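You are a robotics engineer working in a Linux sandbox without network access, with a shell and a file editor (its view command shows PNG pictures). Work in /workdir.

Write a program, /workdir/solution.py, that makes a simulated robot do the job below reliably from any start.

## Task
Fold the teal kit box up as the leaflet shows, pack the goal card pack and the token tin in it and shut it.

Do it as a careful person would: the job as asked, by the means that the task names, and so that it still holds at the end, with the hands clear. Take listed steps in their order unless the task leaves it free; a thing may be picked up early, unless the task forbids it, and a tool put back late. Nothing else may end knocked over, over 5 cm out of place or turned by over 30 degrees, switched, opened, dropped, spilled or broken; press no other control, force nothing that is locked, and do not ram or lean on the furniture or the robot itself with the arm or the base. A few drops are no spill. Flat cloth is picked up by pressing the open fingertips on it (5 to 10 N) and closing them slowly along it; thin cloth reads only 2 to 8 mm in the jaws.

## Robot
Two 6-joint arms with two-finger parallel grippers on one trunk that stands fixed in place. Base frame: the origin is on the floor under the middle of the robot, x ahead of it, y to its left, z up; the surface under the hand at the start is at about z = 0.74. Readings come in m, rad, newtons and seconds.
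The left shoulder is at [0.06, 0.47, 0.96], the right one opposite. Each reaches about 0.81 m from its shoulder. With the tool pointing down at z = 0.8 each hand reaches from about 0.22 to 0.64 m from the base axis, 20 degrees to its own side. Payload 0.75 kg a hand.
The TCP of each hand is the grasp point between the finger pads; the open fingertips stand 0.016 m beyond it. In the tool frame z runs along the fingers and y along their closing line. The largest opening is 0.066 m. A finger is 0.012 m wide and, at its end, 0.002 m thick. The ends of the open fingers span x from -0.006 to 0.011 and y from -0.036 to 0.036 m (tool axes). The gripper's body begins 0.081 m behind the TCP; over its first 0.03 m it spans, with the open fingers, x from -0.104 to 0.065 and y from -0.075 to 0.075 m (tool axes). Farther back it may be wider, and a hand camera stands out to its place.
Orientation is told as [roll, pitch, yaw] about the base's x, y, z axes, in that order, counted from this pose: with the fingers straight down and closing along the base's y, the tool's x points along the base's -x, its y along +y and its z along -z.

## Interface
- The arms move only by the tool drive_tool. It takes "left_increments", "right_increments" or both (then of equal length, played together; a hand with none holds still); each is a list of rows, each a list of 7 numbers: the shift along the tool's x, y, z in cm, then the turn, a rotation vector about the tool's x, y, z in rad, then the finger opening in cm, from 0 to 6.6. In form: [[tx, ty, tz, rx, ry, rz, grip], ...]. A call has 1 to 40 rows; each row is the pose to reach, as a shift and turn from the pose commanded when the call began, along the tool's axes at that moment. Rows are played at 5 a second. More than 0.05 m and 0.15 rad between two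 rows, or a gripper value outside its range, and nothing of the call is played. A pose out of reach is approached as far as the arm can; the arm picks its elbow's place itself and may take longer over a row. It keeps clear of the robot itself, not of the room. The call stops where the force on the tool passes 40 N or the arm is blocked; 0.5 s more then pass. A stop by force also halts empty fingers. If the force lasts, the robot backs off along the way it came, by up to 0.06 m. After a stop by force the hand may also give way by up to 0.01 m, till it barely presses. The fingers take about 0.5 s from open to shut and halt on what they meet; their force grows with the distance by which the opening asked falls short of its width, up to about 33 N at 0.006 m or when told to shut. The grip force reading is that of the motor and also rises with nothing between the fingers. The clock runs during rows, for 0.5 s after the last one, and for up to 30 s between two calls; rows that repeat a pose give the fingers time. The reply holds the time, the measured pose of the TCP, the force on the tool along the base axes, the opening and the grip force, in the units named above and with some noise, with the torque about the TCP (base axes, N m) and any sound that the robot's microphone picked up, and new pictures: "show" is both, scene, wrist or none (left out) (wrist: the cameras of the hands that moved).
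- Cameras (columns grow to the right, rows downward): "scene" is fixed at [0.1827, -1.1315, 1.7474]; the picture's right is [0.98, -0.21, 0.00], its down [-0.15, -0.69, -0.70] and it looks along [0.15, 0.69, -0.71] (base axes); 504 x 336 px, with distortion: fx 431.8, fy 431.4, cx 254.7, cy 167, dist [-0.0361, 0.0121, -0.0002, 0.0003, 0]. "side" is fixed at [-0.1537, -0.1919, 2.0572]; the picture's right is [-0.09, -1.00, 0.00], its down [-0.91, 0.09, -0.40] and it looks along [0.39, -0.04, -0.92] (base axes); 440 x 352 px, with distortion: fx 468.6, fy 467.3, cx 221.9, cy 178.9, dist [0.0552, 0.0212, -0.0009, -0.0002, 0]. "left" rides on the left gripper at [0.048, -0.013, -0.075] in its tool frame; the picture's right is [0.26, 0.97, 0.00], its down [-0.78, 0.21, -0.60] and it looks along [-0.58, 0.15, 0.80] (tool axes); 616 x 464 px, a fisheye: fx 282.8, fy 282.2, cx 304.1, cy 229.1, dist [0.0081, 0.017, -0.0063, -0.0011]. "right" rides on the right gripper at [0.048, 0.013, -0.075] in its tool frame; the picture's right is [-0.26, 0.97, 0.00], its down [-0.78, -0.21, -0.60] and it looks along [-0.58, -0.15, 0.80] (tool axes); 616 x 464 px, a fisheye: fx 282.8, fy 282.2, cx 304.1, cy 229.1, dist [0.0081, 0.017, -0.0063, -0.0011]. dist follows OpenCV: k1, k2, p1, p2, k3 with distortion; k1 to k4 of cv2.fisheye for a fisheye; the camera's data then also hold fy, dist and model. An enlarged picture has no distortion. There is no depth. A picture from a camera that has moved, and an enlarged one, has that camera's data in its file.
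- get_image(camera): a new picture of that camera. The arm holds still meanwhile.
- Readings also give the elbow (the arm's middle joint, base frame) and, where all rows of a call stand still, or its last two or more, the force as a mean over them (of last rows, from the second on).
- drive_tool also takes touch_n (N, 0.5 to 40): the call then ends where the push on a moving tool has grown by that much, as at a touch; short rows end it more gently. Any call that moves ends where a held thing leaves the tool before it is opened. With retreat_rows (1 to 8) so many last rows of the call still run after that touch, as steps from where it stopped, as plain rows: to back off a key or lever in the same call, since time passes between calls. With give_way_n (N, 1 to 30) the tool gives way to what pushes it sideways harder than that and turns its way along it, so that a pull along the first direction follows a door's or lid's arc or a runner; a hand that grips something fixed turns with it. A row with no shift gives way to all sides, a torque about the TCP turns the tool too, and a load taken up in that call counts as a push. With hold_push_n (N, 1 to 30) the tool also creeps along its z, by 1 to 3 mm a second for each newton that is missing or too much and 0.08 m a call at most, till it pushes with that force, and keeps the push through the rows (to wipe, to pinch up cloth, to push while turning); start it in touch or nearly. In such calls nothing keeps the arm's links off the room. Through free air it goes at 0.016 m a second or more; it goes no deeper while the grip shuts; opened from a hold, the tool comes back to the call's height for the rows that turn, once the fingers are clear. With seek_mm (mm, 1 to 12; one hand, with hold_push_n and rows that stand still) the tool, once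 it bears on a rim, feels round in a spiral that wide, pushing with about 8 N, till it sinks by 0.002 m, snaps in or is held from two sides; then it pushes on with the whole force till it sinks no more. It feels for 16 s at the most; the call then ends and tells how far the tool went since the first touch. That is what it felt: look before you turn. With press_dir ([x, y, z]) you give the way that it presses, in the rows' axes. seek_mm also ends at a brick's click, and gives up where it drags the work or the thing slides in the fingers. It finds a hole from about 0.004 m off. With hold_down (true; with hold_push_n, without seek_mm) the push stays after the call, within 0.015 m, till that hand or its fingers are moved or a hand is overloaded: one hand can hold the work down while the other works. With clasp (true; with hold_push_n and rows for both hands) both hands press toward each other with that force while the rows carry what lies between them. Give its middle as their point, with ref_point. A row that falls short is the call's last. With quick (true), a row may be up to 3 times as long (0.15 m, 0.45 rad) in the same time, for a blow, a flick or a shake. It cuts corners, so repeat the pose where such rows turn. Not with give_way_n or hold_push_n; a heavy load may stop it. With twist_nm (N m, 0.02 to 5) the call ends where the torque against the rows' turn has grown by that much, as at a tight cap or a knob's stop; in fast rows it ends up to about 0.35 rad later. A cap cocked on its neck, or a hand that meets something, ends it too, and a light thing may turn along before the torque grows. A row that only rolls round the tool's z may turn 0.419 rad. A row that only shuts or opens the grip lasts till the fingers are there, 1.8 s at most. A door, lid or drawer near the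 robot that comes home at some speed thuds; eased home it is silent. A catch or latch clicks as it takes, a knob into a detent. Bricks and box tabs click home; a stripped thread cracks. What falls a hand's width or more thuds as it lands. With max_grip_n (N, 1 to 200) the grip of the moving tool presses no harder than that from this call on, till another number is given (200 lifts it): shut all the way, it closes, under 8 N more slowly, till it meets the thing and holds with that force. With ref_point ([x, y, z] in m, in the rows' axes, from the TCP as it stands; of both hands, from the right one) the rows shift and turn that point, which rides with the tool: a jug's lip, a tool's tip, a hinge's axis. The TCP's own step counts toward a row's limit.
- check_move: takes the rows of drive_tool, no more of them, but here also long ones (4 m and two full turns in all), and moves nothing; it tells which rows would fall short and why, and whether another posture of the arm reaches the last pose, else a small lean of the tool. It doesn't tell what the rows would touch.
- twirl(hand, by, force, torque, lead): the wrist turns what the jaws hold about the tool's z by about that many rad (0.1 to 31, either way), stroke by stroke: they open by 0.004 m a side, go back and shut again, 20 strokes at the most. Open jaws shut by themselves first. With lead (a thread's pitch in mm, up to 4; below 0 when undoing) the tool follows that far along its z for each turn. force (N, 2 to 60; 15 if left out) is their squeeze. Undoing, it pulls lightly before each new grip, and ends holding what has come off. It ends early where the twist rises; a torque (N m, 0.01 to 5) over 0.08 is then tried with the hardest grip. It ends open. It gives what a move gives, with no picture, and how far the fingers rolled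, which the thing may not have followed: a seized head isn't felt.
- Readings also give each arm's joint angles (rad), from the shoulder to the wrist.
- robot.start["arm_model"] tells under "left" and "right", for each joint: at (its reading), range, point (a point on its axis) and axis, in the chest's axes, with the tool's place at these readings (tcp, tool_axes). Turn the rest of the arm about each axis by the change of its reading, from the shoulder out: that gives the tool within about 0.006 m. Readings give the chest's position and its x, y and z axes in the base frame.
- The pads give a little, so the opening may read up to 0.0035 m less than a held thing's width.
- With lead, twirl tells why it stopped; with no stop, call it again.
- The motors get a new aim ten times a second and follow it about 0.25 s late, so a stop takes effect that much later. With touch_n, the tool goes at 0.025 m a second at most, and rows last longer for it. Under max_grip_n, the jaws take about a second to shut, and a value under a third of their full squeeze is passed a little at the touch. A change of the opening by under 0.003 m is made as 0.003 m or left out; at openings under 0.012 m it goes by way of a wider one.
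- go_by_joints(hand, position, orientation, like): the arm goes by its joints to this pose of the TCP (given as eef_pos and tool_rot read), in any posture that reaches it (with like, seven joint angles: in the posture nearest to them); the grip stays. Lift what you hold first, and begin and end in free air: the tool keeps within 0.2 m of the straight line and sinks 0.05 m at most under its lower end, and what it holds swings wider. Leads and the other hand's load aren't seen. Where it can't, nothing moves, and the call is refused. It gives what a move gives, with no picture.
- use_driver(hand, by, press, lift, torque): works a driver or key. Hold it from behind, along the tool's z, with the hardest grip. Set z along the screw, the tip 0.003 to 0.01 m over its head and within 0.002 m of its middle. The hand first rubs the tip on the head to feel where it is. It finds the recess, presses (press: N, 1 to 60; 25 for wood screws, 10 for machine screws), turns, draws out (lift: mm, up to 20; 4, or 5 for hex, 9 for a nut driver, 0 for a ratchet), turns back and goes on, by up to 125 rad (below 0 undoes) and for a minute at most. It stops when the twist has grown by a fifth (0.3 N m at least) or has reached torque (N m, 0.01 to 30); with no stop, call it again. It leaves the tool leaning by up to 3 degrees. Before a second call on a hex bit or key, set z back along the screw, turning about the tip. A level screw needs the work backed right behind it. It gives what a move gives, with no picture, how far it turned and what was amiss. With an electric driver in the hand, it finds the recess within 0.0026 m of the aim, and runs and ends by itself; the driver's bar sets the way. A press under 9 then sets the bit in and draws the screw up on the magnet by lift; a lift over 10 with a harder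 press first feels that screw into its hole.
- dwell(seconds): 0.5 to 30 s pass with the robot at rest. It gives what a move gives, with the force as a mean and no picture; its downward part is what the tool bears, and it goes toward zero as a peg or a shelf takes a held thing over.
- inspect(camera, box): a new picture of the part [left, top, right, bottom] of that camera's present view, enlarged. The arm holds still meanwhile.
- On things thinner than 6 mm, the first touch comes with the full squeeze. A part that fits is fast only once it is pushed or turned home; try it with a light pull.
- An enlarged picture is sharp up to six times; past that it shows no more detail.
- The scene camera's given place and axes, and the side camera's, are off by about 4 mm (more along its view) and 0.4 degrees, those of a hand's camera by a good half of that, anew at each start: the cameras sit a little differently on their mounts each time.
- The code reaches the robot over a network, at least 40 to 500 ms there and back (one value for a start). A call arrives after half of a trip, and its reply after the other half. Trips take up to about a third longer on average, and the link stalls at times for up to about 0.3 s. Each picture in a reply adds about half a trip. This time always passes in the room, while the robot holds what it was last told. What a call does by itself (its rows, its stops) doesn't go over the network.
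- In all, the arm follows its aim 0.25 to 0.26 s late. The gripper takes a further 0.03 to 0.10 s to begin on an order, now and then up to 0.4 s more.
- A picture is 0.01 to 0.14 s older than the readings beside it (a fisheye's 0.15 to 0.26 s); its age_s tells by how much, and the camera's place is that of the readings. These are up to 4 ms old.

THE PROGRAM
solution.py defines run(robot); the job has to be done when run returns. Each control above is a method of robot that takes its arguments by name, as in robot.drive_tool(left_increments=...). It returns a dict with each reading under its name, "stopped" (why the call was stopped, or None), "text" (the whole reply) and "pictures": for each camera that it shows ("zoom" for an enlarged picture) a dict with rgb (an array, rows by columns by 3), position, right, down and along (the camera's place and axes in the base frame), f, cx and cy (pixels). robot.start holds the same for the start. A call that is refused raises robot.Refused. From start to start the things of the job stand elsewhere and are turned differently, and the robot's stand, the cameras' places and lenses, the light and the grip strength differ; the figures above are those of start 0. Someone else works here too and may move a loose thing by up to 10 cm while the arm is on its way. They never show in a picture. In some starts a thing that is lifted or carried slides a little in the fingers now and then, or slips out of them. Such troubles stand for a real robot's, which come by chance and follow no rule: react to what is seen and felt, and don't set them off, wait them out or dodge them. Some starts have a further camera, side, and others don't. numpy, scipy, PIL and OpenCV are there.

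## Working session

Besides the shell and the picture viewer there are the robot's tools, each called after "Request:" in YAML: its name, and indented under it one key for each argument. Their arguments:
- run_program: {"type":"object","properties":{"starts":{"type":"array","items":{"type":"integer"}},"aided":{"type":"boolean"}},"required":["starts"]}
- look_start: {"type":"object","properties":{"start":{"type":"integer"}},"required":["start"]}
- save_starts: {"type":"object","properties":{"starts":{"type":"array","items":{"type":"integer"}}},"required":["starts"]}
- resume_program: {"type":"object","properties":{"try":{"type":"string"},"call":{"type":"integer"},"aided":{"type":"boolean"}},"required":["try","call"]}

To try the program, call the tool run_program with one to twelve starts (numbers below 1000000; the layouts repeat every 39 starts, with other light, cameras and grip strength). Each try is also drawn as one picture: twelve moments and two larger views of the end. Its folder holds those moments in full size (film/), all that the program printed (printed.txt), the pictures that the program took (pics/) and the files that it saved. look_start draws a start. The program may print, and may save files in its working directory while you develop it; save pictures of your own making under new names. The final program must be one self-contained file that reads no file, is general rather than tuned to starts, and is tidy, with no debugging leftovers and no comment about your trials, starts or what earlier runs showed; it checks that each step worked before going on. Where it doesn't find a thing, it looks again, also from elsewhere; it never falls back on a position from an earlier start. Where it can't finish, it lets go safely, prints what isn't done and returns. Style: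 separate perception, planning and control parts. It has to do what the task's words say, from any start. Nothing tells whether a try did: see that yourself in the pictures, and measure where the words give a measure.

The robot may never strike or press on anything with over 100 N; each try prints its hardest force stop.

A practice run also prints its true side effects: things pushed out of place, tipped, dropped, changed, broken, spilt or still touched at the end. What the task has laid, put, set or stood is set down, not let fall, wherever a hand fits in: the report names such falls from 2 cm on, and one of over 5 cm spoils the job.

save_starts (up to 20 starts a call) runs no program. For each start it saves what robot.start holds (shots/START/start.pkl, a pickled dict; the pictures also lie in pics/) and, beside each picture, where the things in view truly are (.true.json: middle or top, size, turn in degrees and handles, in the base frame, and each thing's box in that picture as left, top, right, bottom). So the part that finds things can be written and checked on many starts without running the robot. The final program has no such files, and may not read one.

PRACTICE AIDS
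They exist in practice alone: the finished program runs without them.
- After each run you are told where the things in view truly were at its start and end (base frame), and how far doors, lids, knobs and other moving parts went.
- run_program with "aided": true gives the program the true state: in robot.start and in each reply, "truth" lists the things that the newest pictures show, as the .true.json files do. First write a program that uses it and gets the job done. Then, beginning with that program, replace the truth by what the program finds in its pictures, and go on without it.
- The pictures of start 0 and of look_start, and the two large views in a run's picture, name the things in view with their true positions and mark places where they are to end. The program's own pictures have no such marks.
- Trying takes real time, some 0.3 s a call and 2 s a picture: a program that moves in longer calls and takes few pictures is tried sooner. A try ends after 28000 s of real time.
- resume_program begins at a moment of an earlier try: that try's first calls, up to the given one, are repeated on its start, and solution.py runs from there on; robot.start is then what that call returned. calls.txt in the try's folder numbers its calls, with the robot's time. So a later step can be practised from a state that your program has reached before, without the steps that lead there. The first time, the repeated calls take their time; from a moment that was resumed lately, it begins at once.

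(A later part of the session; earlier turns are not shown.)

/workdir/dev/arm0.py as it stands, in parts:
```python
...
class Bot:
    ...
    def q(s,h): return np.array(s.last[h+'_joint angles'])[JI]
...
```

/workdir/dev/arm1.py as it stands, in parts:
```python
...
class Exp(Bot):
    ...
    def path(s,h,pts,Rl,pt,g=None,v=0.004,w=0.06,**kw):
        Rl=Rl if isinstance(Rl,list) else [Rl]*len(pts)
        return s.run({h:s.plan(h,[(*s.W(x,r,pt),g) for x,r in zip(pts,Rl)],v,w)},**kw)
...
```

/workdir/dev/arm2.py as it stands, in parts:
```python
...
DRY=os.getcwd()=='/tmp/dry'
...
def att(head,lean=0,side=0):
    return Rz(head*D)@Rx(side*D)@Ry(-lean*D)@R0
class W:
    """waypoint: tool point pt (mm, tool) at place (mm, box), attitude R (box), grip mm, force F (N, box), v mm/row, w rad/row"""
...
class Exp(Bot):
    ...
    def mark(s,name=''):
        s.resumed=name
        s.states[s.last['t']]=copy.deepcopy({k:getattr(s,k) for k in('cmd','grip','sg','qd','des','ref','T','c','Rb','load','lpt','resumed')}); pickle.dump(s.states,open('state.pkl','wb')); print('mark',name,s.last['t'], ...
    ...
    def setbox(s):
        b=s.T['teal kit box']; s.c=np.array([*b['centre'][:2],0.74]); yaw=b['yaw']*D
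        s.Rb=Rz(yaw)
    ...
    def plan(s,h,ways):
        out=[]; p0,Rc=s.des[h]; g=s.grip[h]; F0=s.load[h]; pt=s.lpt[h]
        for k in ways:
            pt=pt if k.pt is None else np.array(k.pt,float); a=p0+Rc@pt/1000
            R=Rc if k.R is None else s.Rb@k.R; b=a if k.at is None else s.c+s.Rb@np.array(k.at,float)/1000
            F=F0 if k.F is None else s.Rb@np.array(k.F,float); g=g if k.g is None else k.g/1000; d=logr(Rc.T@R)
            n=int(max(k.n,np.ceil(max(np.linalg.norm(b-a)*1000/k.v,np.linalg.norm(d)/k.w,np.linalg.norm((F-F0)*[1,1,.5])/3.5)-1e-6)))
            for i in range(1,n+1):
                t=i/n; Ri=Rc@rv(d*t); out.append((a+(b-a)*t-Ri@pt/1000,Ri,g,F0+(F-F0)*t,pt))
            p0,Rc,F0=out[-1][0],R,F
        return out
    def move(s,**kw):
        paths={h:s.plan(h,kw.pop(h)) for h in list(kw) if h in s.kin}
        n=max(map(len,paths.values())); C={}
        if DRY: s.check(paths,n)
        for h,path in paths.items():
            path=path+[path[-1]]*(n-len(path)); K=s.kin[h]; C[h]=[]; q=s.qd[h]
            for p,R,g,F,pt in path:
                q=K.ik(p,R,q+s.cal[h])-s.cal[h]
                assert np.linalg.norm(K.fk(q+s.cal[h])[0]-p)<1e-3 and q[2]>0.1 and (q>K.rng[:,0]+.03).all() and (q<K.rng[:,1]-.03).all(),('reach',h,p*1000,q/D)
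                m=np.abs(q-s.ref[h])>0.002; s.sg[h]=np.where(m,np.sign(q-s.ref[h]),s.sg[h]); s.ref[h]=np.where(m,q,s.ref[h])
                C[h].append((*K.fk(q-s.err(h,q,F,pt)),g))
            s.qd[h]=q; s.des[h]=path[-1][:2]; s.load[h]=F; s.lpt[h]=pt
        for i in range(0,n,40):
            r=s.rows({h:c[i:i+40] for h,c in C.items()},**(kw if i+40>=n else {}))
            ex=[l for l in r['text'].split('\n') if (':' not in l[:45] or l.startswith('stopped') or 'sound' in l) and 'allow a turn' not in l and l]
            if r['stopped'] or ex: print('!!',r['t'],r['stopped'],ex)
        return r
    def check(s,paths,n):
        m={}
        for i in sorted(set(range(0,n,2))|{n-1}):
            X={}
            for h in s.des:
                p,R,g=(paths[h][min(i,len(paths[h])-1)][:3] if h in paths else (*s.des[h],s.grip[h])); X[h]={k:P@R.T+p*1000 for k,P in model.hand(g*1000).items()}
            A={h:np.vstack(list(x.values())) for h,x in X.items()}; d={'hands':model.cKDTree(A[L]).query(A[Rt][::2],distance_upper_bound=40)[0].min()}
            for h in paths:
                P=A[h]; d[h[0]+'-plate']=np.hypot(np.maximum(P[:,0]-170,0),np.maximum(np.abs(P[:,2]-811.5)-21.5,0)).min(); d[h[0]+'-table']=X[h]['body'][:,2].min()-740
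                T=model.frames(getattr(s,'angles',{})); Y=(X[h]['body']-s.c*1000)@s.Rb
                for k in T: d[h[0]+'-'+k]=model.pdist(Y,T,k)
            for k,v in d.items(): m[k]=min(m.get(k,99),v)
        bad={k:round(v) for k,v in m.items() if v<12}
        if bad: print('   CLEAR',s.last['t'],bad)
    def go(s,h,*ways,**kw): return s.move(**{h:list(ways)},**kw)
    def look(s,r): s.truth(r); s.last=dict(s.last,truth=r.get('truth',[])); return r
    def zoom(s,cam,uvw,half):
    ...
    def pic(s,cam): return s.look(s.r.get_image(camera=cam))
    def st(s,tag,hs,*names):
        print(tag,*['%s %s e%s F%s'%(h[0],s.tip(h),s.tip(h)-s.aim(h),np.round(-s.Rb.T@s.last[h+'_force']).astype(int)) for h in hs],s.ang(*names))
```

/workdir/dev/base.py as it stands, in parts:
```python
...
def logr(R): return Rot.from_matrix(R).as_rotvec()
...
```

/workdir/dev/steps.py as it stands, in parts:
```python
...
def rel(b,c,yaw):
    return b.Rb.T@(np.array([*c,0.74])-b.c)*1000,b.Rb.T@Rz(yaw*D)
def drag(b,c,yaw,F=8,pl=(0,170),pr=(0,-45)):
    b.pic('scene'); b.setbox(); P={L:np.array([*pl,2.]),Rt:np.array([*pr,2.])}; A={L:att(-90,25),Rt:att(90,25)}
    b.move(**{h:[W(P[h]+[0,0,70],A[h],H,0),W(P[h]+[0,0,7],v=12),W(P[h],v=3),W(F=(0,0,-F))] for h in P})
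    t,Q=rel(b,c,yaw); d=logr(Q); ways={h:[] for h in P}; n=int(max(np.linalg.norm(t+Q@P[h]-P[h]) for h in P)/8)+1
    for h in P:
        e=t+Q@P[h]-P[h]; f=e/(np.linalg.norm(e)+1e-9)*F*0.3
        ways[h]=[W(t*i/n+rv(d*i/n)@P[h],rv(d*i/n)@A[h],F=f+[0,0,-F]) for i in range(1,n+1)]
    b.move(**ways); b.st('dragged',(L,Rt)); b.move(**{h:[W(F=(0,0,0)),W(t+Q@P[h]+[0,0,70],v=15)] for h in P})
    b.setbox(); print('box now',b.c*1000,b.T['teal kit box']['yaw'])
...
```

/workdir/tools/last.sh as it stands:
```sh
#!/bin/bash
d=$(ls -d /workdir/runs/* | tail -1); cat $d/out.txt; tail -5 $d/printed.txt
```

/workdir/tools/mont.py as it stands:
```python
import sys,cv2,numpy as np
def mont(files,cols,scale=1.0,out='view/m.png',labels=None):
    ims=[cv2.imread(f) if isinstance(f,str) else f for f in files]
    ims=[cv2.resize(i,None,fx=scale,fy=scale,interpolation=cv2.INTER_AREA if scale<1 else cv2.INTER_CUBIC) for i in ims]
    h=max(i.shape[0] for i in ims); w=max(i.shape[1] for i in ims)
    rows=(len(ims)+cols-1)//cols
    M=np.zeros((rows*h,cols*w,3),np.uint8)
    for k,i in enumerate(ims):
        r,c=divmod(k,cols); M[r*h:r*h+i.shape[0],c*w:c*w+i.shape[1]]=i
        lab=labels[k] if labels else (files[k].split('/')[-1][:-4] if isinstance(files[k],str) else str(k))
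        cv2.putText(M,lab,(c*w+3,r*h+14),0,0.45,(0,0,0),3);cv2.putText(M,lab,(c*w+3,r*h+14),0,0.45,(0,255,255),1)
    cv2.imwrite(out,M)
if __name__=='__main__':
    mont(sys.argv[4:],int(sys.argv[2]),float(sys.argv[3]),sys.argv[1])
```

```bash
cd /workdir && python3 - <<'E'
s=open('dev/steps.py').read()
s=s[:s.index('def drag(')]+'''HL=(-3,0,16); LA=att(90,-28)
def drag(b,c,yaw,F=8,pl=(0,170),pr=(0,-45)):
    b.pic('scene'); b.setbox(); P={L:np.array([*pl,2.]),Rt:np.array([*pr,2.])}; A={L:att(90,-20),Rt:att(90,20)}
    b.move(**{h:[W(P[h]+[0,0,70],A[h],HL if h==L else H,0,w=0.12),W(P[h]+[0,0,7],v=12),W(P[h],v=3),W(F=(0,0,-F))] for h in P})
    t,Q=rel(b,c,yaw); d=logr(Q); ways={h:[] for h in P}; n=int(max(np.linalg.norm(t+Q@P[h]-P[h]) for h in P)/8)+1
    for h in P:
        e=t+Q@P[h]-P[h]; f=e/(np.linalg.norm(e)+1e-9)*F*0.3
        ways[h]=[W(t*i/n+rv(d*i/n)@P[h],rv(d*i/n)@A[h],F=f+[0,0,-F]) for i in range(1,n+1)]
    b.move(**ways); b.st('dragged',(L,Rt)); b.move(**{h:[W(F=(0,0,0)),W(t+Q@P[h]+[0,0,70],v=15)] for h in P})
    b.setbox(); print('box now',b.c*1000,b.T['teal kit box']['yaw'])
def side(b,s,top=152,tilt=15):
    name='right side' if s>0 else 'left side'; S=lambda t: b.st(t,(L,Rt),name); b.setbox()
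    VA,VB=28,-28; I=lambda w:(-3,s*w/2,16); O=(9,s*-33,16); AB=lambda t: att(90,28 if s>0 else 21,s*t)
    arc=lambda th,r=43,k=1:(s*(84+r*np.cos(th*D)),VB,k*r*np.sin(th*D))
    b.move(left=[W((s*66,VA,70),att(90,-28,s*5),I(66),66,w=0.12),W((s*66,VA,8),v=12),W((s*66,VA,2),v=3),W(F=(0,0,-20))],
           right=[W((s*135,VB,70),AB(4),O,66),W((s*135,VB,6),v=12),W((s*135,VB,0),v=3),W(F=(0,0,-4))]); S('down')
    b.move(left=[W(n=4),W(F=(s*2.5,0,-20),n=3)],right=[W((s*127,VB,0),v=2),W(F=(-s*6,0,-4),n=3)]); S('push')
    b.go(Rt,W(arc(3),F=(-s*6,0,0),v=1.5),W(arc(8),v=1.5)); S('lift')
    b.go(L,W(g=0),max_grip_n=9); w=b.last['left_width']*1000; S('pinch %.1f'%w)
    b.move(left=[W((s*66,VA,2),None,I(w),F=(0,0,-20))],right=[W(F=(0,0,0)),W((s*133,VB,6),v=3),W((s*133,VB,0),AB(tilt),v=3),W((s*127,VB,0),F=(0,0,-2),v=3)]); S('again')
    b.move(left=[W(F=(s*2.5,0,-20),n=2)],right=[W(F=(-s*5,0,-1),n=2)]); S('push')
    b.move(left=[W((s*66,VA,2),None,I(66),66,n=3)],right=[W(arc(4),F=(-s*6,0,1),n=3)],max_grip_n=200); S('open')
    b.go(Rt,W(arc(15,43,.85),F=(-s*7,0,1),v=2),W(arc(30,43,.8),v=2)); S('30')
    b.go(Rt,W(arc(45,43,.75),F=(-s*6,0,1),v=2)); S('45')
    b.go(Rt,W(arc(60,40,.75),F=(-s*5,0,1),v=2),W(arc(75,36,.8),F=(-s*3.5,0,0),v=2)); S('75')
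    b.move(left=[W(F=(0,0,-20),n=2)],right=[W(arc(60,40,.75),F=(0,0,0),v=4,n=3),W((s*130,VB,20),v=5)]); S('back'); b.angles={name:40}
    b.go(L,W(F=(0,0,0)),W((s*60,VA,50),v=10)); b.setbox()
    b.go(L,W((s*0,VA,50),LA,HL,0),W((0,VA,8),v=12),W((0,VA,2),v=3),W(F=(0,0,-20))); S('hold')
    b.move(left=[W(n=4),W(F=(s*2,0,-20),n=4)],right=[W((s*112,VB,20),F=(-s*2,0,0),v=4),W(arc(60,32),v=4),W(arc(90,32),F=(-s*3.5,0,0),v=4)]); S('90')
    for th in(115,135,top):
        b.move(left=[W(F=(s*2*np.sin(th*D),0,-20))],right=[W(np.array(arc(th,32))+[0,0,1.35-1.35*np.cos(th*D)],F=(-s*4*np.sin(th*D),0,4*np.cos(th*D)),v=3)]); S('%d'%th)
    b.move(left=[W(F=(0,0,-20))],right=[W(arc(140,34),F=(0,0,0),v=4),*[W(arc(t,34),v=5) for t in(120,100,80)],W((s*100,VB,36),v=5),W((s*100,VB,75))]); S('free'); b.angles={name:90}
    b.go(L,W(F=(0,0,0)),W((0,VA,75),v=12)); S('done')
'''
open('dev/steps.py','w').write(s)
s=open('dev/arm2.py').read()
s=s.replace("""            s.qd[h]=q; s.des[h]=path[-1][:2]""","""                if DRY and abs(q[4])<12*D: sing=round(q[4]/D)
            s.qd[h]=q; s.des[h]=path[-1][:2]""").replace("        n=max(map(len,paths.values())); C={}\n","        n=max(map(len,paths.values())); C={}; sing=None\n").replace("        for i in range(0,n,40):\n","        if sing is not None: print('   CLEAR singular',s.last['t'],sing)\n        for i in range(0,n,40):\n")
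open('dev/arm2.py','w').write(s)
E
cat > solution.py <<'E'
import sys; sys.path.insert(0,'/workdir/dev')
from steps import *
def run(robot):
    sys.stdout=open('out.txt','w',buffering=1); b=Exp(robot)
    b.go(Rt,W((40,-130,110),att(90,20),H,66)); b.go(L,W((0,150,120),att(0,0),HL,66,w=0.12),W((0,150,120),att(90,-20),w=0.12)); b.pic('scene')
    side(b,1); b.mark('far')
    drag(b,(0.38,0.0),0); b.mark('p2')
    if DRY: b.T['teal kit box'].update(centre=[.38,0,.741],yaw=0)
    side(b,-1); b.mark('near')
E
python3 tools/dry.py 0 p1; grep CLEAR /tmp/dry/out.txt | head -20
```

```text
dry ok 45 calls 113 s
   CLEAR 22.9 {'hands': 7}
   CLEAR 44.99999999999999 {'hands': 9}
   CLEAR 47.099999999999994 {'hands': 11}
   CLEAR 71.89999999999999 {'hands': 2}
   CLEAR 80.5 {'r-plate': 11}
   CLEAR 94.0 {'hands': 2}
   CLEAR 96.1 {'hands': 7}
```

```bash
cd /workdir && sed -i 's/VA,VB=28,-28/VA,VB=35,-33/' dev/steps.py && sed -i 's/0.38,0.0/0.385,0.0/; s/\[.38,0/[.385,0/' solution.py && python3 tools/dry.py 0 p1; grep CLEAR /tmp/dry/out.txt | head -20
```

```text
dry ok 45 calls 113 s
   CLEAR 71.69999999999999 {'hands': 1}
   CLEAR 93.8 {'hands': 2}
   CLEAR 95.89999999999999 {'hands': 4}
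```

```bash
cd /workdir && python3 - <<'E'
s=open('dev/arm2.py').read()
s=s.replace("""            for k,v in d.items(): m[k]=min(m.get(k,99),v)
""","""            for k,v in d.items(): m[k]=min(m.get(k,99),v)
            if d['hands']<12 and d['hands']==m['hands']:
                dd,ii=model.cKDTree(A[L]).query(A[Rt][::2]); j=dd.argmin(); loc=lambda h,x: ((x-(paths[h][min(i,len(paths[h])-1)][0] if h in paths else s.des[h][0])*1000)@(paths[h][min(i,len(paths[h])-1)][1] if h in paths else s.des[h][1])).round()
                where='row %d/%d left %s right %s'%(i,n,loc(L,A[L][ii[j]]),loc(Rt,A[Rt][::2][j]))
""").replace("print('   CLEAR',s.last['t'],bad)","print('   CLEAR %.1f'%s.last['t'],bad,where if 'hands' in bad else '')")
open('dev/arm2.py','w').write(s)
E
python3 tools/dry.py 0 p1; grep CLEAR /tmp/dry/out.txt | head -20
```

```text
dry ok 45 calls 113 s
   CLEAR 71.7 {'hands': 1} row 12/20 left [ 65.  -8. -88.] right [-95. -11. -97.]
   CLEAR 93.8 {'hands': 2} row 7/8 left [ 65.   8. -92.] right [-95. -25. -97.]
   CLEAR 95.9 {'hands': 4} row 0/14 left [ 65.  24. -92.] right [-95. -25. -97.]
```

```bash
cd /workdir && sed -i 's/VA,VB=35,-33/VA,VB=38,-36/; s/att(90,-28,s\*5)/att(90,-35,s*5)/; s/LA=att(90,-28)/LA=att(90,-35)/' dev/steps.py && python3 tools/dry.py 0 p1; grep CLEAR /tmp/dry/out.txt | head -20
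```

```text
dry ok 45 calls 113 s
   CLEAR 71.7 {'hands': 5} row 10/20 left [ 65.  -8. -83.] right [-110.  -11.  -97.]
   CLEAR 93.8 {'hands': 9} row 7/8 left [ 65.  24. -88.] right [-110.  -11.  -97.]
```

```bash
cd /workdir && python3 - <<'E'
s=open('dev/arm2.py').read()
s=s.replace("            for i in range(1,n+1):\n                t=i/n; Ri","            k.used=n\n            for i in range(1,n+1):\n                t=i/n; Ri")
s=s.replace("        paths={h:s.plan(h,kw.pop(h)) for h in list(kw) if h in s.kin}\n","""        ways={h:kw.pop(h) for h in list(kw) if h in s.kin}; paths={h:s.plan(h,w) for h,w in ways.items()}
        if len(ways)==2 and len(ways[L])==len(ways[Rt]):
            for a,b in zip(ways[L],ways[Rt]): a.n=b.n=max(a.used,b.used)
            paths={h:s.plan(h,w) for h,w in ways.items()}
""")
open('dev/arm2.py','w').write(s)
E
python3 tools/dry.py 0 p1; grep CLEAR /tmp/dry/out.txt | head -20
```

```text
dry ok 45 calls 113 s
   CLEAR 93.8 {'hands': 9} row 7/8 left [ 65.  24. -88.] right [-110.  -11.  -97.]
```

Request:
resume_program:
  try: "020_start0"
  call: 6
  aided: true

```text
start 0: the program ran to its end; ended at 124 s after 45 calls; force stops 1, the hardest at 46 N; side effects: none; picture: runs/023_start0/film.png
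truly, at the start (base frame, m): teal kit box middle [0.326, -0.105, 0.741], turned -3.0 degrees; goal card pack middle [0.554, -0.119, 0.749], turned -78.0 degrees; teal kit box inside top [0.326, -0.103, 0.743], turned -3.0 degrees; token tin middle [0.527, 0.025, 0.749], turned -111.0 degrees; teal kit box inner wall middle [0.319, -0.247, 0.741], turned to 0.0 degrees (shut 90.0, open 0.0); teal kit box wall top middle [0.32, -0.223, 0.741], turned to -0.0 degrees (shut 90.0, open 0.0); teal kit box front wall middle [0.321, -0.198, 0.741], turned to -0.0 degrees (shut 90.0, open 0.0); teal kit box right front ear middle [0.426, -0.206, 0.741], turned to -0.0 degrees (shut 90.0, open 0.0); teal kit box lid middle [0.336, 0.076, 0.741], turned to 0.0 degrees (shut 90.0, open 0.0); teal kit box back wall middle [0.331, -0.012, 0.741], turned to -0.0 degrees (shut 90.0, open 0.0); teal kit box left front ear middle [0.216, -0.194, 0.741], turned to -0.0 degrees (shut 90.0, open 0.0); teal kit box right lid wing middle [0.432, 0.074, 0.741], turned to 0.0 degrees (shut 90.0, open 0.0); box leaflet middle [0.529, -0.475, 0.873], turned -90.0 degrees; teal kit box right back ear middle [0.436, -0.018, 0.741], turned to 0.0 degrees (shut 90.0, open 0.0); teal kit box lid flap middle [0.34, 0.159, 0.741], turned to 0.0 degrees (shut 90.0, open 0.0); teal kit box left lid wing middle [0.241, 0.084, 0.741], turned to 0.0 degrees (shut 90.0, open 0.0)
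truly, at the end (base frame, m): teal kit box middle [0.406, -0.001, 0.742], turned 1.0 degrees; goal card pack middle [0.577, -0.122, 0.749], turned -89.0 degrees; teal kit box inside top [0.406, 0.0, 0.743], turned 1.0 degrees; token tin middle [0.558, 0.027, 0.749], turned -123.0 degrees; teal kit box left side middle [0.3, -0.003, 0.742], turned to 0.0 degrees (shut 90.0, open 0.0); teal kit box left front ear middle [0.302, -0.099, 0.742], turned to 0.0 degrees (shut 90.0, open 0.0); teal kit box back wall middle [0.404, 0.092, 0.742], turned to 0.0 degrees (shut 90.0, open 0.0); teal kit box front wall middle [0.407, -0.095, 0.742], turned to 0.0 degrees (shut 90.0, open 0.0); teal kit box wall top middle [0.408, -0.119, 0.742], turned to 0.0 degrees (shut 90.0, open 0.0); teal kit box right side middle [0.511, 0.001, 0.742], turned to 0.1 degrees (shut 90.0, open 0.0); teal kit box right back ear middle [0.509, 0.093, 0.742], turned to 0.0 degrees (shut 90.0, open 0.0); teal kit box inner wall middle [0.408, -0.144, 0.742], turned to 0.0 degrees (shut 90.0, open 0.0); teal kit box left back ear middle [0.298, 0.089, 0.742], turned to 0.0 degrees (shut 90.0, open 0.0); teal kit box lid middle [0.402, 0.18, 0.741], turned to -0.0 degrees (shut 90.0, open 0.0); teal kit box right lid wing middle [0.498, 0.184, 0.742], turned to 0.1 degrees (shut 90.0, open 0.0); teal kit box right front ear middle [0.513, -0.095, 0.742], turned to 0.0 degrees (shut 90.0, open 0.0)
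truly, parts that move: teal kit box inner wall turns from 90 (shut) to 0 (open) degrees: 0 at the start, 0 to 0 on the way, 0 at the end; teal kit box wall top turns from 90 (shut) to 0 (open) degrees: -0 at the start, -0 to -0 on the way, 0 at the end; teal kit box front wall turns from 90 (shut) to 0 (open) degrees: -0 at the start, -0 to -0 on the way, 0 at the end; teal kit box right front ear turns from 90 (shut) to 0 (open) degrees: -0 at the start, -0 to 0.1 on the way, 0 at the end; teal kit box lid turns from 90 (shut) to 0 (open) degrees: 0 at the start, 0 to 0 on the way, -0 at the end; teal kit box back wall turns from 90 (shut) to 0 (open) degrees: -0 at the start, -0 to -0 on the way, 0 at the end; teal kit box left front ear turns from 90 (shut) to 0 (open) degrees: -0 at the start, -0 to -0 on the way, 0 at the end; teal kit box right lid wing turns from 90 (shut) to 0 (open) degrees: 0 at the start, 0 to 0.1 on the way, 0.1 at the end
```

```bash
cd /workdir && tools/last.sh | cut -c1-160
```

```text
resume 15.1 15.1
down l [68.3 41.1  1.7] e[ 2.3  3.1 -0.3] F[  2   0 -27] r [135.6 -35.6  -1.2] e[ 0.6  0.4 -1.2] F[ 4  3 -4] rs=0.0 box 0 0 1 y0 t0
push l [67.4 41.7  0.4] e[ 1.4  3.7 -1.6] F[  9  -3 -29] r [126.1 -38.9  -2.2] e[-0.9 -2.9 -2.2] F[-16  -5   2] rs=0.1 box 0 1 1 y0 t0
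lift l [67.4 42.   0.2] e[ 1.4  4.  -1.8] F[  8  -2 -29] r [126.3 -39.5   4.6] e[-0.2 -3.5 -1.4] F[-15  -4   7] rs=7.3 box -1 1 1 y0 t0
pinch 62.0 l [65.5 41.3  0.6] e[-0.5  3.3 -1.4] F[  8  -2 -31] r [125.4 -40.2   4.9] e[-1.1 -4.2 -1. ] F[-13  -2   6] rs=8.8 box -1 2 1 y-1 t0
again l [66.  42.8  1.1] e[-0.   4.8 -0.9] F[ -6   8 -12] r [128.5 -38.7  -1.6] e[ 1.5 -2.7 -1.6] F[-9 -8  3] rs=0.8 box -2 3 1 y-1 t0
push l [66.  43.9  2.1] e[-0.   5.9  0.1] F[  0   6 -14] r [121.3 -37.   -1.1] e[-5.7 -1.  -1.1] F[-14  -4   5] rs=0.3 box -4 7 1 y-3 t0
open l [67.  46.9  0.9] e[ 1.   8.9 -1.1] F[ 16  -9 -30] r [118.9 -35.2   2. ] e[-8.   0.8 -1. ] F[-10  -1   6] rs=4.0 box -6 10 1 y-4 t0
30 l [67.  46.7  0.4] e[ 1.   8.7 -1.6] F[ 14  -7 -31] r [ 86.1 -13.7  16.8] e[-35.2  22.3  -0.4] F[-9 -7  5] rs=0.1 box -5 10 1 y-4 t0
45 l [67.6 46.2  1. ] e[ 1.6  8.2 -1. ] F[ 13  -7 -30] r [ 84.3 -15.5  23.6] e[-30.1  20.5   0.8] F[-9 -8  5] rs=0.1 box -5 10 1 y-4 t0
75 l [67.6 46.2  1. ] e[ 1.6  8.2 -1. ] F[ 12  -6 -30] r [ 75.9 -25.2  25.9] e[-17.4  10.8  -1.9] F[-8 -6  5] rs=0.1 box -5 10 1 y-4 t0
back l [67.6 45.9  1.1] e[ 1.6  7.9 -0.9] F[  2  -1 -27] r [128.2 -35.5  18.7] e[-1.8  0.5 -1.3] F[ 8  6 -2] rs=0.1 box -5 10 1 y-4 t0
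hold l [-0.3 38.5  1.1] e[-0.3  0.5 -0.9] F[  3   0 -22] r [136.2 -34.8  19.6] e[ 0.4  0.8 -0.4] F[ 5  5 -2] rs=0.1 box 0 0 1 y-4 t0
90 l [-0.3 38.4  0.9] e[-0.3  0.4 -1.1] F[  6  -2 -22] r [ 65.9 -27.8  30.6] e[-18.1   8.2  -1.4] F[-6 -7  5] rs=0.1 box 0 0 1 y-4 t0
115 l [-0.3 38.5  0.8] e[-0.3  0.5 -1.2] F[  4   0 -21] r [ 51.9 -30.   27.3] e[-18.6   6.   -3.6] F[-7 -7  5] rs=0.1 box 0 0 1 y-4 t0
135 l [-0.2 38.4  0.9] e[-0.2  0.4 -1.1] F[  3  -1 -24] r [ 46.8 -31.6  22. ] e[-14.6   4.4  -3. ] F[-6 -6  4] rs=0.1 box 0 0 1 y-4 t0
152 l [-0.9 38.1  0.7] e[-0.9  0.1 -1.3] F[  4  -3 -25] r [ 43.9 -35.4  10.1] e[-11.9   0.6  -7.5] F[-1 -1 -3] rs=0.1 box 0 0 1 y-4 t0
free l [-0.7 38.1  0.8] e[-0.7  0.1 -1.2] F[  4  -3 -22] r [100.6 -35.7  77.2] e[0.6 0.3 2.2] F[-2 -2  5] rs=0.1 box 0 0 1 y-4 t0
done l [-0.6 37.2 74.9] e[-0.6 -0.8 -0.1] F[0 0 5] r [101.5 -35.3  78.8] e[1.5 0.7 3.8] F[-3 -2  4] rs=0.1 box 1 -1 2 y-4 t0
mark far 70.5 wall 56
dragged l [ 38.7 176.2   2. ] e[-0.1  0.  -0. ] F[  9  -3 -15] r [ 55.3 -41.7   0.9] e[ 1.4 -3.3 -1.1] F[  8   7 -10]  box 45 4 2 y-2 t0
box now [380.  -2. 740.] -2.0
mark p2 78.7 wall 64
down l [-65.4  38.8   2.3] e[0.6 0.8 0.3] F[  4  -8 -26] r [-137.2  -36.7   -0.1] e[-2.2 -0.7 -0.1] F[  2   4 -11] ls=0.0 box 0 0 2 y-2 t0
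push l [-65.5  39.9   1.5] e[ 0.5  1.9 -0.5] F[ -1  -6 -22] r [-130.6  -37.5   -0.7] e[-3.6 -1.5 -0.7] F[ 12   6 -10] ls=0.0 box 0 0 2 y-2 t0
lift l [-66.4  39.5   1.3] e[-0.4  1.5 -0.7] F[  1  -6 -22] r [-99.9 -41.8   7.7] e[26.7 -5.8  1.7] F[ 0 -1  5] ls=-0.0 box 23 1 2 y2 t0
!! 89.0 stopped in row 1 (left hand): the force on the tool passed its limit at 46 N (the readings are from after the stop); the commanded pose is now the measu
pinch 45.5 l [-76.4  36.5   1.4] e[-10.4  -1.5  -0.6] F[ 1  0 -2] r [-98.3 -42.1   8. ] e[28.3 -6.1  2. ] F[0 2 0] ls=-0.0 box 15 1 2 y3 t0
!! 91.2 None ["right hand out of reach, approached as far as the arm can: row 8 (row 8: the arm would meet the robot's body; short by 0.004 m and 0.052 rad)"]
again l [-65.7  41.2   4.2] e[0.3 3.2 2.2] F[ 3 -3 -3] r [-133.5  -38.9   -0.4] e[-6.5 -2.9 -0.4] F[-1  0 -5] ls=-0.0 box 26 2 2 y1 t0
push l [-73.1  37.6   3.7] e[-7.1 -0.4  1.7] F[ 1 -2 -4] r [-118.7  -44.7    0.2] e[ 8.3 -8.7  0.2] F[1 0 1] ls=-0.0 box 26 2 2 y1 t0
open l [-74.4  38.7   3.5] e[-8.4  0.7  1.5] F[-4  3  6] r [-111.7  -44.3    9.5] e[15.2 -8.3  6.5] F[0 0 6] ls=-0.0 box 26 2 2 y1 t0
30 l [-74.2  38.4   4.4] e[-8.2  0.4  2.4] F[-4  4  6] r [-99.8 -45.7  23.3] e[21.4 -9.7  6.1] F[-1 -3  5] ls=-0.0 box 26 2 2 y1 t0
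45 l [-74.3  38.5   4.7] e[-8.3  0.5  2.7] F[-4  4  5] r [-96.4 -45.6  27.6] e[18.  -9.6  4.8] F[ 0 -1  5] ls=-0.0 box 26 2 2 y1 t0
75 l [-74.4  38.6   4.6] e[-8.4  0.6  2.6] F[-3  4  5] r [-85.6 -43.6  29.9] e[ 7.7 -7.6  2.1] F[ 3  5 -2] ls=-0.0 box 26 2 2 y1 t0
back l [-66.2  43.7   5. ] e[-0.2  5.7  3. ] F[-4  4  5] r [-137.7  -38.9   24.6] e[-7.7 -2.9  4.6] F[-3 -6  4] ls=-0.0 box 26 2 2 y1 t0
hold l [ 3.5 44.1  1.8] e[ 3.5  6.1 -0.2] F[ 0  1 -4] r [-166.4  -31.9   25.9] e[-8.7 -2.2  5.9] F[-3 -6  4] ls=-0.0 box 0 0 1 y1 t0
90 l [ 3.6 44.2  1.5] e[ 3.6  6.2 -0.5] F[-2  0 -5] r [-75.8 -44.   32.3] e[ 8.2 -8.   0.3] F[ 5  5 -1] ls=0.0 box 0 0 1 y1 t0
115 l [ 3.1 44.2  1.5] e[ 3.1  6.2 -0.5] F[-2  0 -5] r [-62.8 -46.   29.2] e[  7.7 -10.   -1.8] F[ 6  5 -2] ls=0.0 box 0 0 1 y1 t0
135 l [ 3.3 44.1  2. ] e[3.3 6.1 0. ] F[-2  1 -4] r [-58.  -45.6  21. ] e[ 3.4 -9.6 -3.9] F[ 3  5 -3] ls=0.0 box 0 0 1 y1 t0
152 l [ 3.2 44.6  1.4] e[ 3.2  6.6 -0.6] F[-4  2 -7] r [-56.9 -44.9  11.8] e[-1.1 -8.9 -5.7] F[ 5  6 -2] ls=0.0 box -1 0 1 y1 t0
free l [ 2.8 44.9  1. ] e[ 2.8  6.9 -1. ] F[-2  2 -6] r [-103.6  -36.5   77.6] e[-3.6 -0.5  2.6] F[-1 -1  5] ls=0.0 box 0 0 1 y1 t0
done l [  9.7  33.7 101.6] e[ 9.7 -4.3 26.6] F[-2  1  5] r [-102.9  -35.4   79.2] e[-2.9  0.6  4.2] F[ 0 -1  4] ls=0.0 box 0 0 2 y1 t0
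mark near 124.0 wall 108
```

```bash
cd /workdir && cat tools/top.py | head -30; ls shots/0/pics; for n in $(seq 0 19); do ls shots/$n/pics | grep -c side; done | tr '\n' ' '; python3 tools/mont.py view/m.png 4 0.9 $(for n in $(seq 0 19); do echo shots/$n/pics/000_scene.png; done)
```

```text
import sys; sys.path.insert(0,'/workdir/dev'); sys.path.insert(0,'/workdir/tools')
from flatfit import *
from mont import mont
S=0.004
def truth(n):
    tr={}
    for c in('scene','side','left','right'):
        try:
            for t in json.load(open('/workdir/shots/%d/pics/000_%s.true.json'%(n,c)))['things']: tr[t['name']]=t
        except FileNotFoundError: pass
    return tr
def top(n):
    xs=np.arange(0.85,0.0,-S); ys=np.arange(0.65,-0.65,-S); X,Y=np.meshgrid(xs,ys,indexing='ij'); P=np.stack([X,Y,np.full_like(X,.74)],-1)
    p=load_pic('/workdir/shots/%d/pics/000_side.png'%n); uv=proj(p,P).astype(np.float32)
    im=cv2.remap(p['rgb'][...,::-1].copy(),uv[...,0],uv[...,1],cv2.INTER_LINEAR)
    px=lambda Q: np.round(np.c_[(0.65-Q[:,1])/S,(0.85-Q[:,0])/S]).astype(np.int32)
    for k,t in truth(n).items():
        if k=='teal kit box': Q=OUT@Rz(t['yaw']*D)[:2,:2].T+t['centre'][:2]; col=(255,255,0)
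        elif k.startswith('teal') or 'size' not in t or 'centre' not in t: continue
        else: Q=(np.array([[1,1],[1,-1],[-1,-1],[-1,1]])*np.array(t['size'][:2])/2)@Rz(t['yaw']*D)[:2,:2].T+t['centre'][:2]; col=(0,0,255)
        cv2.polylines(im,[px(Q)],True,col,1)
    for q in((0.17,0),(0.36,0),(0.36,.3),(.36,-.3),(.6,0)): cv2.drawMarker(im,tuple(map(int,px(np.array([q]))[0])),(0,255,0),0,5)
    return im
if __name__=='__main__':
    ns=list(map(int,sys.argv[1:])); mont([top(n) for n in ns],4,1.0,'view/m.png',[str(n) for n in ns])
000_left.json
000_left.png
000_left.true.json
000_right.json
000_right.png
000_right.true.json
000_scene.json
000_scene.png
000_scene.true.json
000_side.json
000_side.png
000_side.true.json
3 3 3 3 3 3 3 3 3 3 3 3 3 3 3 3 3 3 3 3 
```

View /workdir/view/m.png

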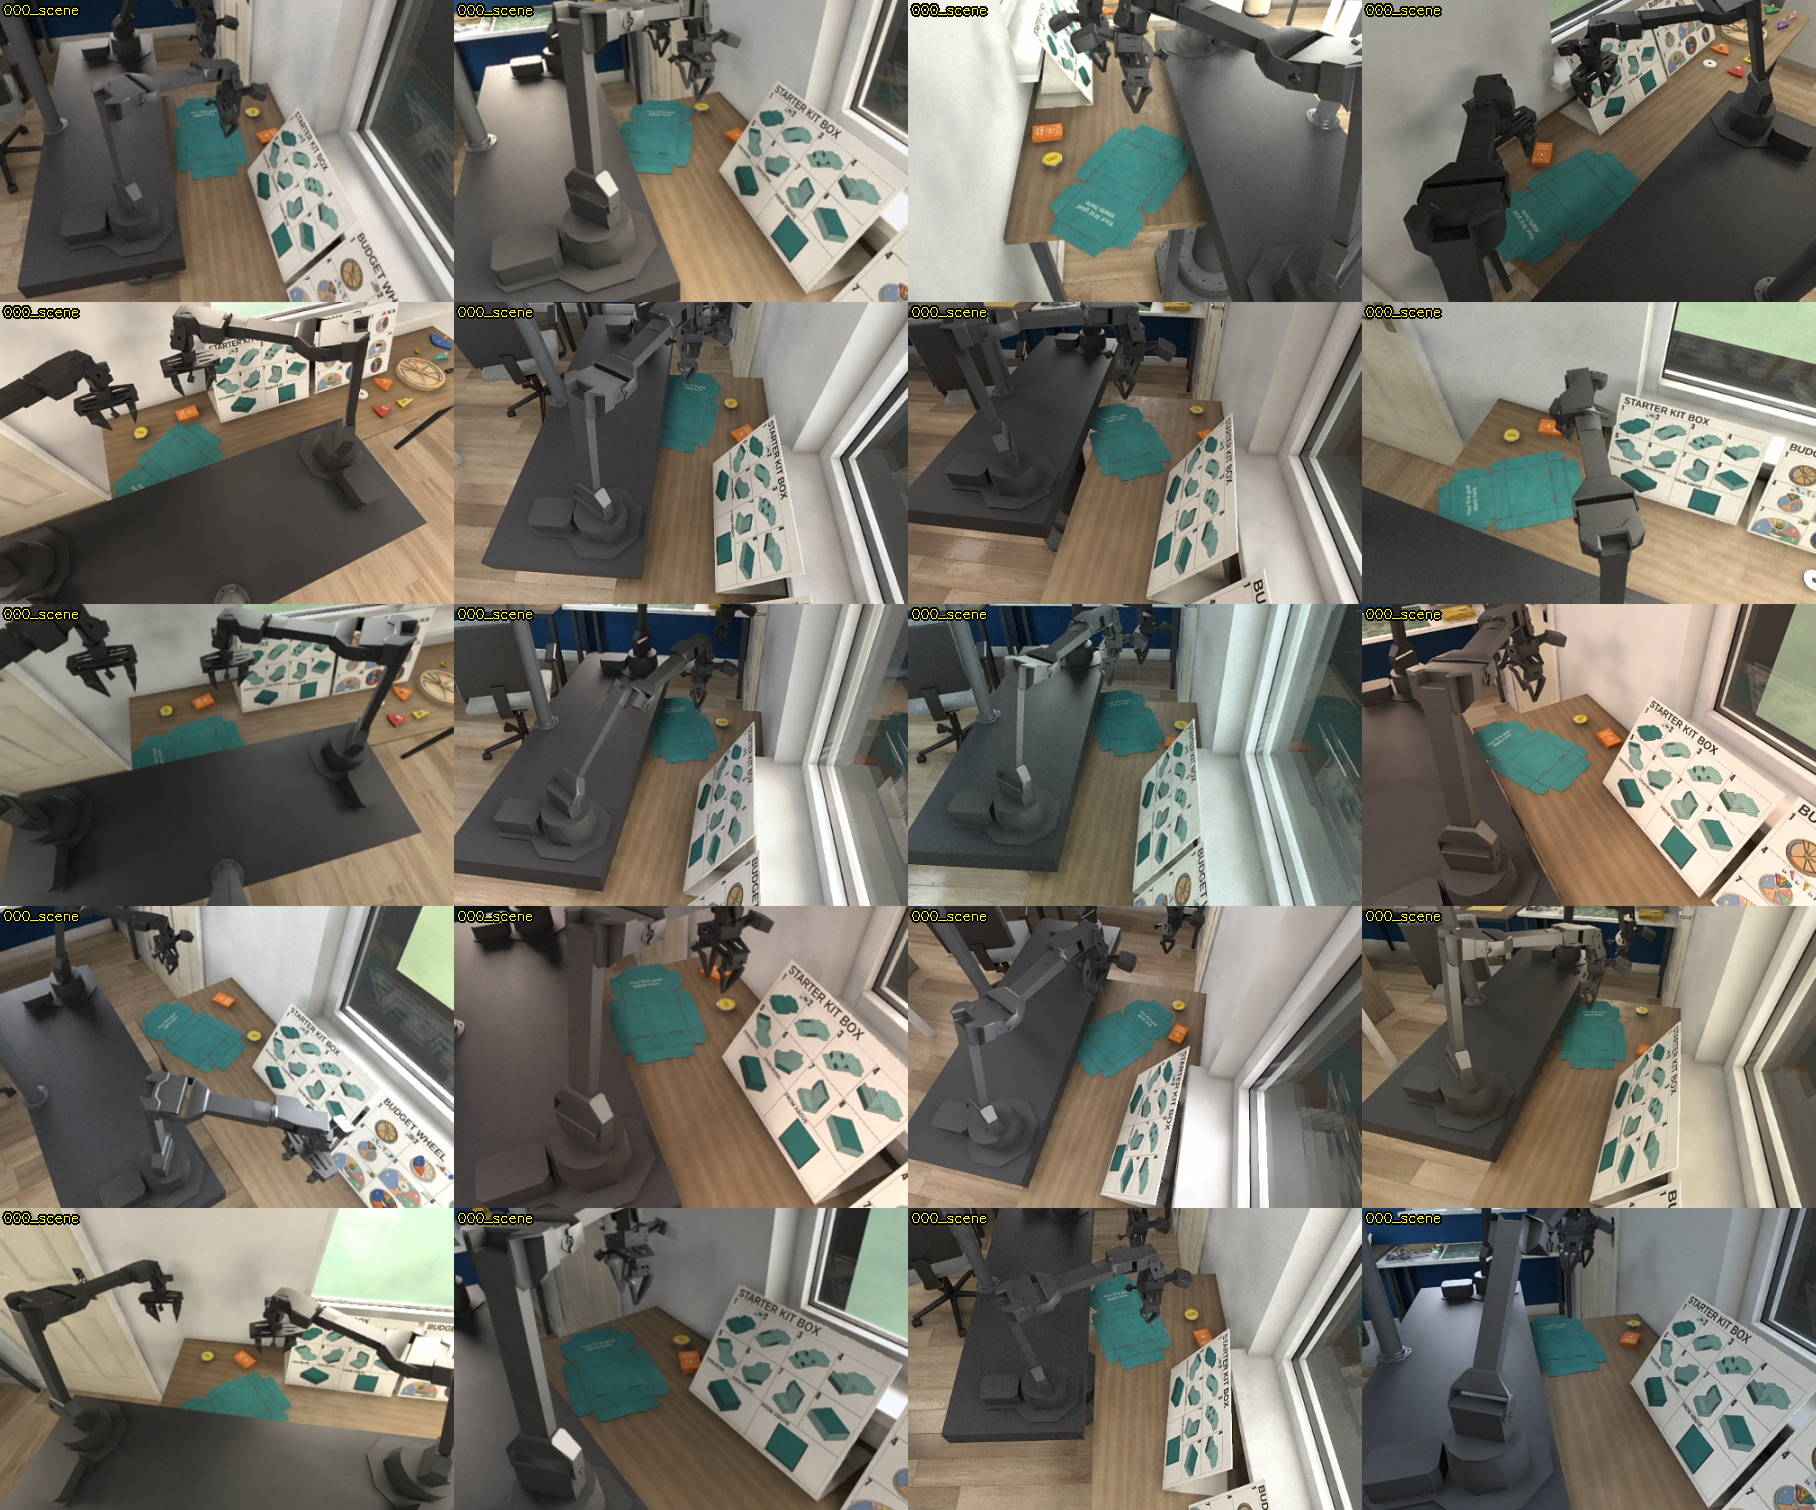

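```bash
cd /workdir && cat > dev/chain.py <<'E'
"""quasi-static chain of elastic-plastic creases pushed by one frictionless point"""
import numpy as np
D=np.pi/180
def ang_of(e,p0=0.):
    p=max(p0,(e-22.5)/0.481); return e+p,p
def chain(Ls,ks,r,F,p0,stop=None):
    th=np.zeros(len(Ls)); ps=np.array(p0,float); lens=list(Ls[:-1])+[r]
    for i in range(len(Ls)-1,-1,-1):
        rel=np.r_[0,np.cumsum(th[i+1:])]; M=F*sum(l*np.cos((rel[-1]-a)*D) for l,a in zip(lens[i:],rel))
        th[i],ps[i]=ang_of(M/ks[i],p0[i])
        if stop and th[i]>stop[i]: th[i]=stop[i]
    a=np.cumsum(th)*D; return th,ps,np.array([np.dot(lens,np.cos(a)),np.dot(lens,np.sin(a))])
if __name__=='__main__':
    np.set_printoptions(precision=1,suppress=True)
    for F in np.arange(.1,.8,.06): print('lid %.2f'%F,*chain([43.1,132.9,34.4],[3.7,3.5,3.3],14,F,[0,0,0]))
    for F in np.arange(.4,6,.4): print('front %.2f'%F,*chain([43.1,6.7,40.6],[3.7,3.6,3.6],28,F,[0,0,0],[90,180,180]))
E
python3 dev/chain.py
```

```text
lid 0.10 [5.1 4.2 0.4] [0. 0. 0.] [187.9  27.8]
lid 0.16 [8.2 6.7 0.7] [0. 0. 0.] [184.6  44.1]
lid 0.22 [11.3  9.2  0.9] [0. 0. 0.] [179.8  60. ]
lid 0.28 [14.3 11.7  1.2] [0. 0. 0.] [173.6  75.4]
lid 0.34 [17.3 14.3  1.4] [0. 0. 0.] [166.1  90. ]
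lid 0.40 [20.3 16.8  1.7] [0. 0. 0.] [157.4 103.8]
lid 0.46 [24.8 19.3  2. ] [1.6 0.  0. ] [144.3 120.6]
lid 0.52 [33.8 21.8  2.2] [7.6 0.  0. ] [118.4 145.5]
lid 0.58 [42.  28.1  2.5] [13.2  3.8  0. ] [ 81.5 167.1]
lid 0.64 [49.3 35.8  2.7] [18.1  9.   0. ] [ 39.8 179.1]
lid 0.70 [56.  43.6  3. ] [22.6 14.2  0. ] [ -0.9 180.4]
lid 0.76 [61.8 51.3  3.2] [26.5 19.4  0. ] [-38.  172.8]
front 0.40 [8.4 3.9 3.1] [0. 0. 0.] [76.2 15.1]
front 0.80 [16.5  7.7  6.2] [0. 0. 0.] [71.6 29.2]
front 1.20 [28.  11.5  9.3] [3.7 0.  0. ] [61.6 45.6]
front 1.60 [50.  15.4 12.4] [18.6  0.   0. ] [36.4 66.5]
front 2.00 [69.5 19.1 15.6] [31.8  0.   0. ] [ 8.3 74.2]
front 2.40 [85.4 23.7 18.7] [42.5  0.8  0. ] [-15.9  71.4]
front 2.80 [87.7 35.2 21.8] [44.   8.6  0. ] [-24.8  64.9]
front 3.20 [71.8 45.8 29.9] [33.3 15.7  5. ] [-13.2  62. ]
front 3.60 [41.8 55.4 39.4] [13.  22.2 11.4] [11.  54.6]
front 4.00 [16.8 64.  49. ] [ 0.  28.1 17.9] [24.4 40.6]
front 4.40 [ 4.3 71.7 58.6] [ 0.  33.2 24.4] [24.9 29.7]
front 4.80 [-7.1 78.4 68.2] [ 0.  37.7 30.8] [23.6 19.2]
front 5.20 [-16.2  84.1  77.8] [ 0.  41.6 37.3] [20.8 10. ]
front 5.60 [-22.2  88.8  87.3] [ 0.  44.8 43.8] [17.4  2.1]
```

```bash
cd /workdir && python3 - <<'E'
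s=open('dev/steps.py').read()
s=s[:s.index('HL=(-3')]+'''import chain
def drag(b,c,yaw,F=8,pl=(0,60),pr=(0,-95)):
    b.pic('scene'); b.setbox(); P={L:np.array([*pl,2.]),Rt:np.array([*pr,2.])}; A={L:att(-90,25),Rt:att(90,25)}
    b.move(**{h:[W(P[h]+[0,0,80],A[h],H,0,w=0.12),W(P[h]+[0,0,7],v=12),W(P[h],v=3),W(F=(0,0,-F))] for h in P})
    t,Q=rel(b,c,yaw); d=logr(Q); ways={h:[] for h in P}; n=int(max(np.linalg.norm(t+Q@P[h]-P[h]) for h in P)/8)+1
    for h in P:
        e=t+Q@P[h]-P[h]; f=e/(np.linalg.norm(e)+1e-9)*F*0.3
        ways[h]=[W(t*i/n+rv(d*i/n)@P[h],rv(d*i/n)@A[h],F=f+[0,0,-F]) for i in range(1,n+1)]
    b.move(**ways); b.move(**{h:[W(F=(0,0,0)),W(t+Q@P[h]+[0,0,80],v=15)] for h in P})
    if DRY: b.T['teal kit box'].update(centre=[*c,.741],yaw=yaw); b.r.start['truth'][0].update(b.T['teal kit box'])
    b.setbox(); print('box now',b.c*1000,b.T['teal kit box']['yaw'])
def precrease(b,F=0.62):
    S=lambda t: b.st(t,(L,Rt),'back wall','lid','lid flap'); b.setbox(); P=(3,33,16)
    b.move(left=[W((0,200,110),att(0,0,-20),P,66,w=0.12),W((0,305,60),att(0,0,-55),w=0.1),W((0,300,-14),v=8),W((0,262,-14),v=8)],
           right=[W((0,-30,80),att(90,30),H,0),W((0,-30,8),v=12),W((0,-30,2),v=3),W(F=(0,0,-10))]); S('under')
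    path=[chain.chain([43.1,132.9,34.4],[3.7,3.5,3.3],14,f,[0,0,0])[2] for f in np.linspace(0,F,14)]
    b.go(L,*[W((0,71.6+x,z),v=10) for x,z in path[:7]]); S('half')
    b.go(L,*[W((0,71.6+x,z),v=10) for x,z in path[7:]]); S('top'); b.pic('scene'); S('top')
    b.go(L,*[W((0,71.6+x,z),v=14) for x,z in path[-2:3:-1]],W((0,300,55),v=12),W((0,310,130),att(0,0,-20))); S('free')
    b.angles={'back wall':16,'lid':7}
    b.go(Rt,W(F=(0,0,0)),W((0,-30,80),v=12)); b.pic('scene'); S('done')
def side(b,s,top=152,tilt=15,VB=0):
    name='right side' if s>0 else 'left side'; S=lambda t: b.st(t,(L,Rt),name,'back wall'); b.setbox()
    O=(9,s*-33,16); AB=att(90,30 if s>0 else 20,s*tilt); hold=np.array([-s*40,100,2.])
    arc=lambda th,r=43,k=1:(s*(84+r*np.cos(th*D)),VB,k*r*np.sin(th*D))
    b.move(left=[W(hold+[0,0,80],att(-90,22),H,0,w=0.12),W(hold+[0,0,14],v=12),W(hold,v=3),W(F=(0,0,-20))],
           right=[W((s*140,VB,70),AB,O,66),W((s*138,VB,10),v=12),W((s*138,VB,2),v=3),W()]); S('down'); b.pic('scene'); S('down')
    b.move(left=[W(n=2),W(F=(s*2,0,-20))],right=[W((s*125,VB,2),v=3),W(F=(-s*4,0,0),n=3)]); S('push')
    b.go(Rt,W(arc(15,43,.85),F=(-s*5,0,1),v=2),W(arc(30,43,.75),v=2)); S('30')
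    b.go(Rt,W(arc(45,43,.7),F=(-s*5,0,1),v=2)); S('45')
    b.go(Rt,W(arc(60,40,.75),F=(-s*5,0,1),v=2),W(arc(90,30),F=(-s*4,0,0),v=3)); S('90')
    for th in(115,135,top):
        b.move(left=[W(F=(s*2*np.sin(th*D),0,-20))],right=[W(np.array(arc(th,32))+[0,0,1.35-1.35*np.cos(th*D)],F=(-s*4*np.sin(th*D),0,4*np.cos(th*D)),v=3)]); S('%d'%th)
    b.move(left=[W(F=(0,0,-20))],right=[W(arc(140,34),F=(0,0,0),v=4),*[W(arc(t,34),v=5) for t in(120,100,80)],W((s*100,VB,40),v=5),W((s*100,VB,85))]); S('free'); b.angles[name]=90
    b.go(L,W(F=(0,0,0)),W(hold+[0,0,80],v=12)); S('done')
'''
open('dev/steps.py','w').write(s)
E
cat > solution.py <<'E'
import sys; sys.path.insert(0,'/workdir/dev')
from steps import *
def run(robot):
    sys.stdout=open('out.txt','w',buffering=1); b=Exp(robot)
    drag(b,(0.33,0.04),0); b.mark('p1b')
    precrease(b); b.mark('pre')
    side(b,1); b.mark('far')
    drag(b,(0.385,0.02),0,pl=(-20,45)); b.mark('p2')
    side(b,-1,tilt=10); b.mark('near')
E
cp runs/020_start0/state.pkl dev/; python3 tools/dry.py 0 p1; grep CLEAR /tmp/dry/out.txt | head -20
```

```text
dry ok 37 calls 105 s
   CLEAR 23.4 {'l-table': 3} 
   CLEAR 31.1 {'l-table': 10} 
   CLEAR 81.0 {'hands': 4} row 2/22 left [-110.  -25. -103.] right [-110.  -25. -103.]
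```

```bash
cd /workdir && sed -i 's/A={L:att(-90,25),Rt:att(90,25)}/A={L:att(-90,30),Rt:att(90,28)}/' dev/steps.py; python3 tools/dry.py 0 p1; grep CLEAR /tmp/dry/out.txt | head -20
```

```text
dry ok 37 calls 105 s
   CLEAR 23.4 {'l-table': 3} 
   CLEAR 31.1 {'l-table': 10} 
   CLEAR 81.0 {'hands': 11} row 2/22 left [-110.  -25.  -97.] right [-110.  -25.  -97.]
```

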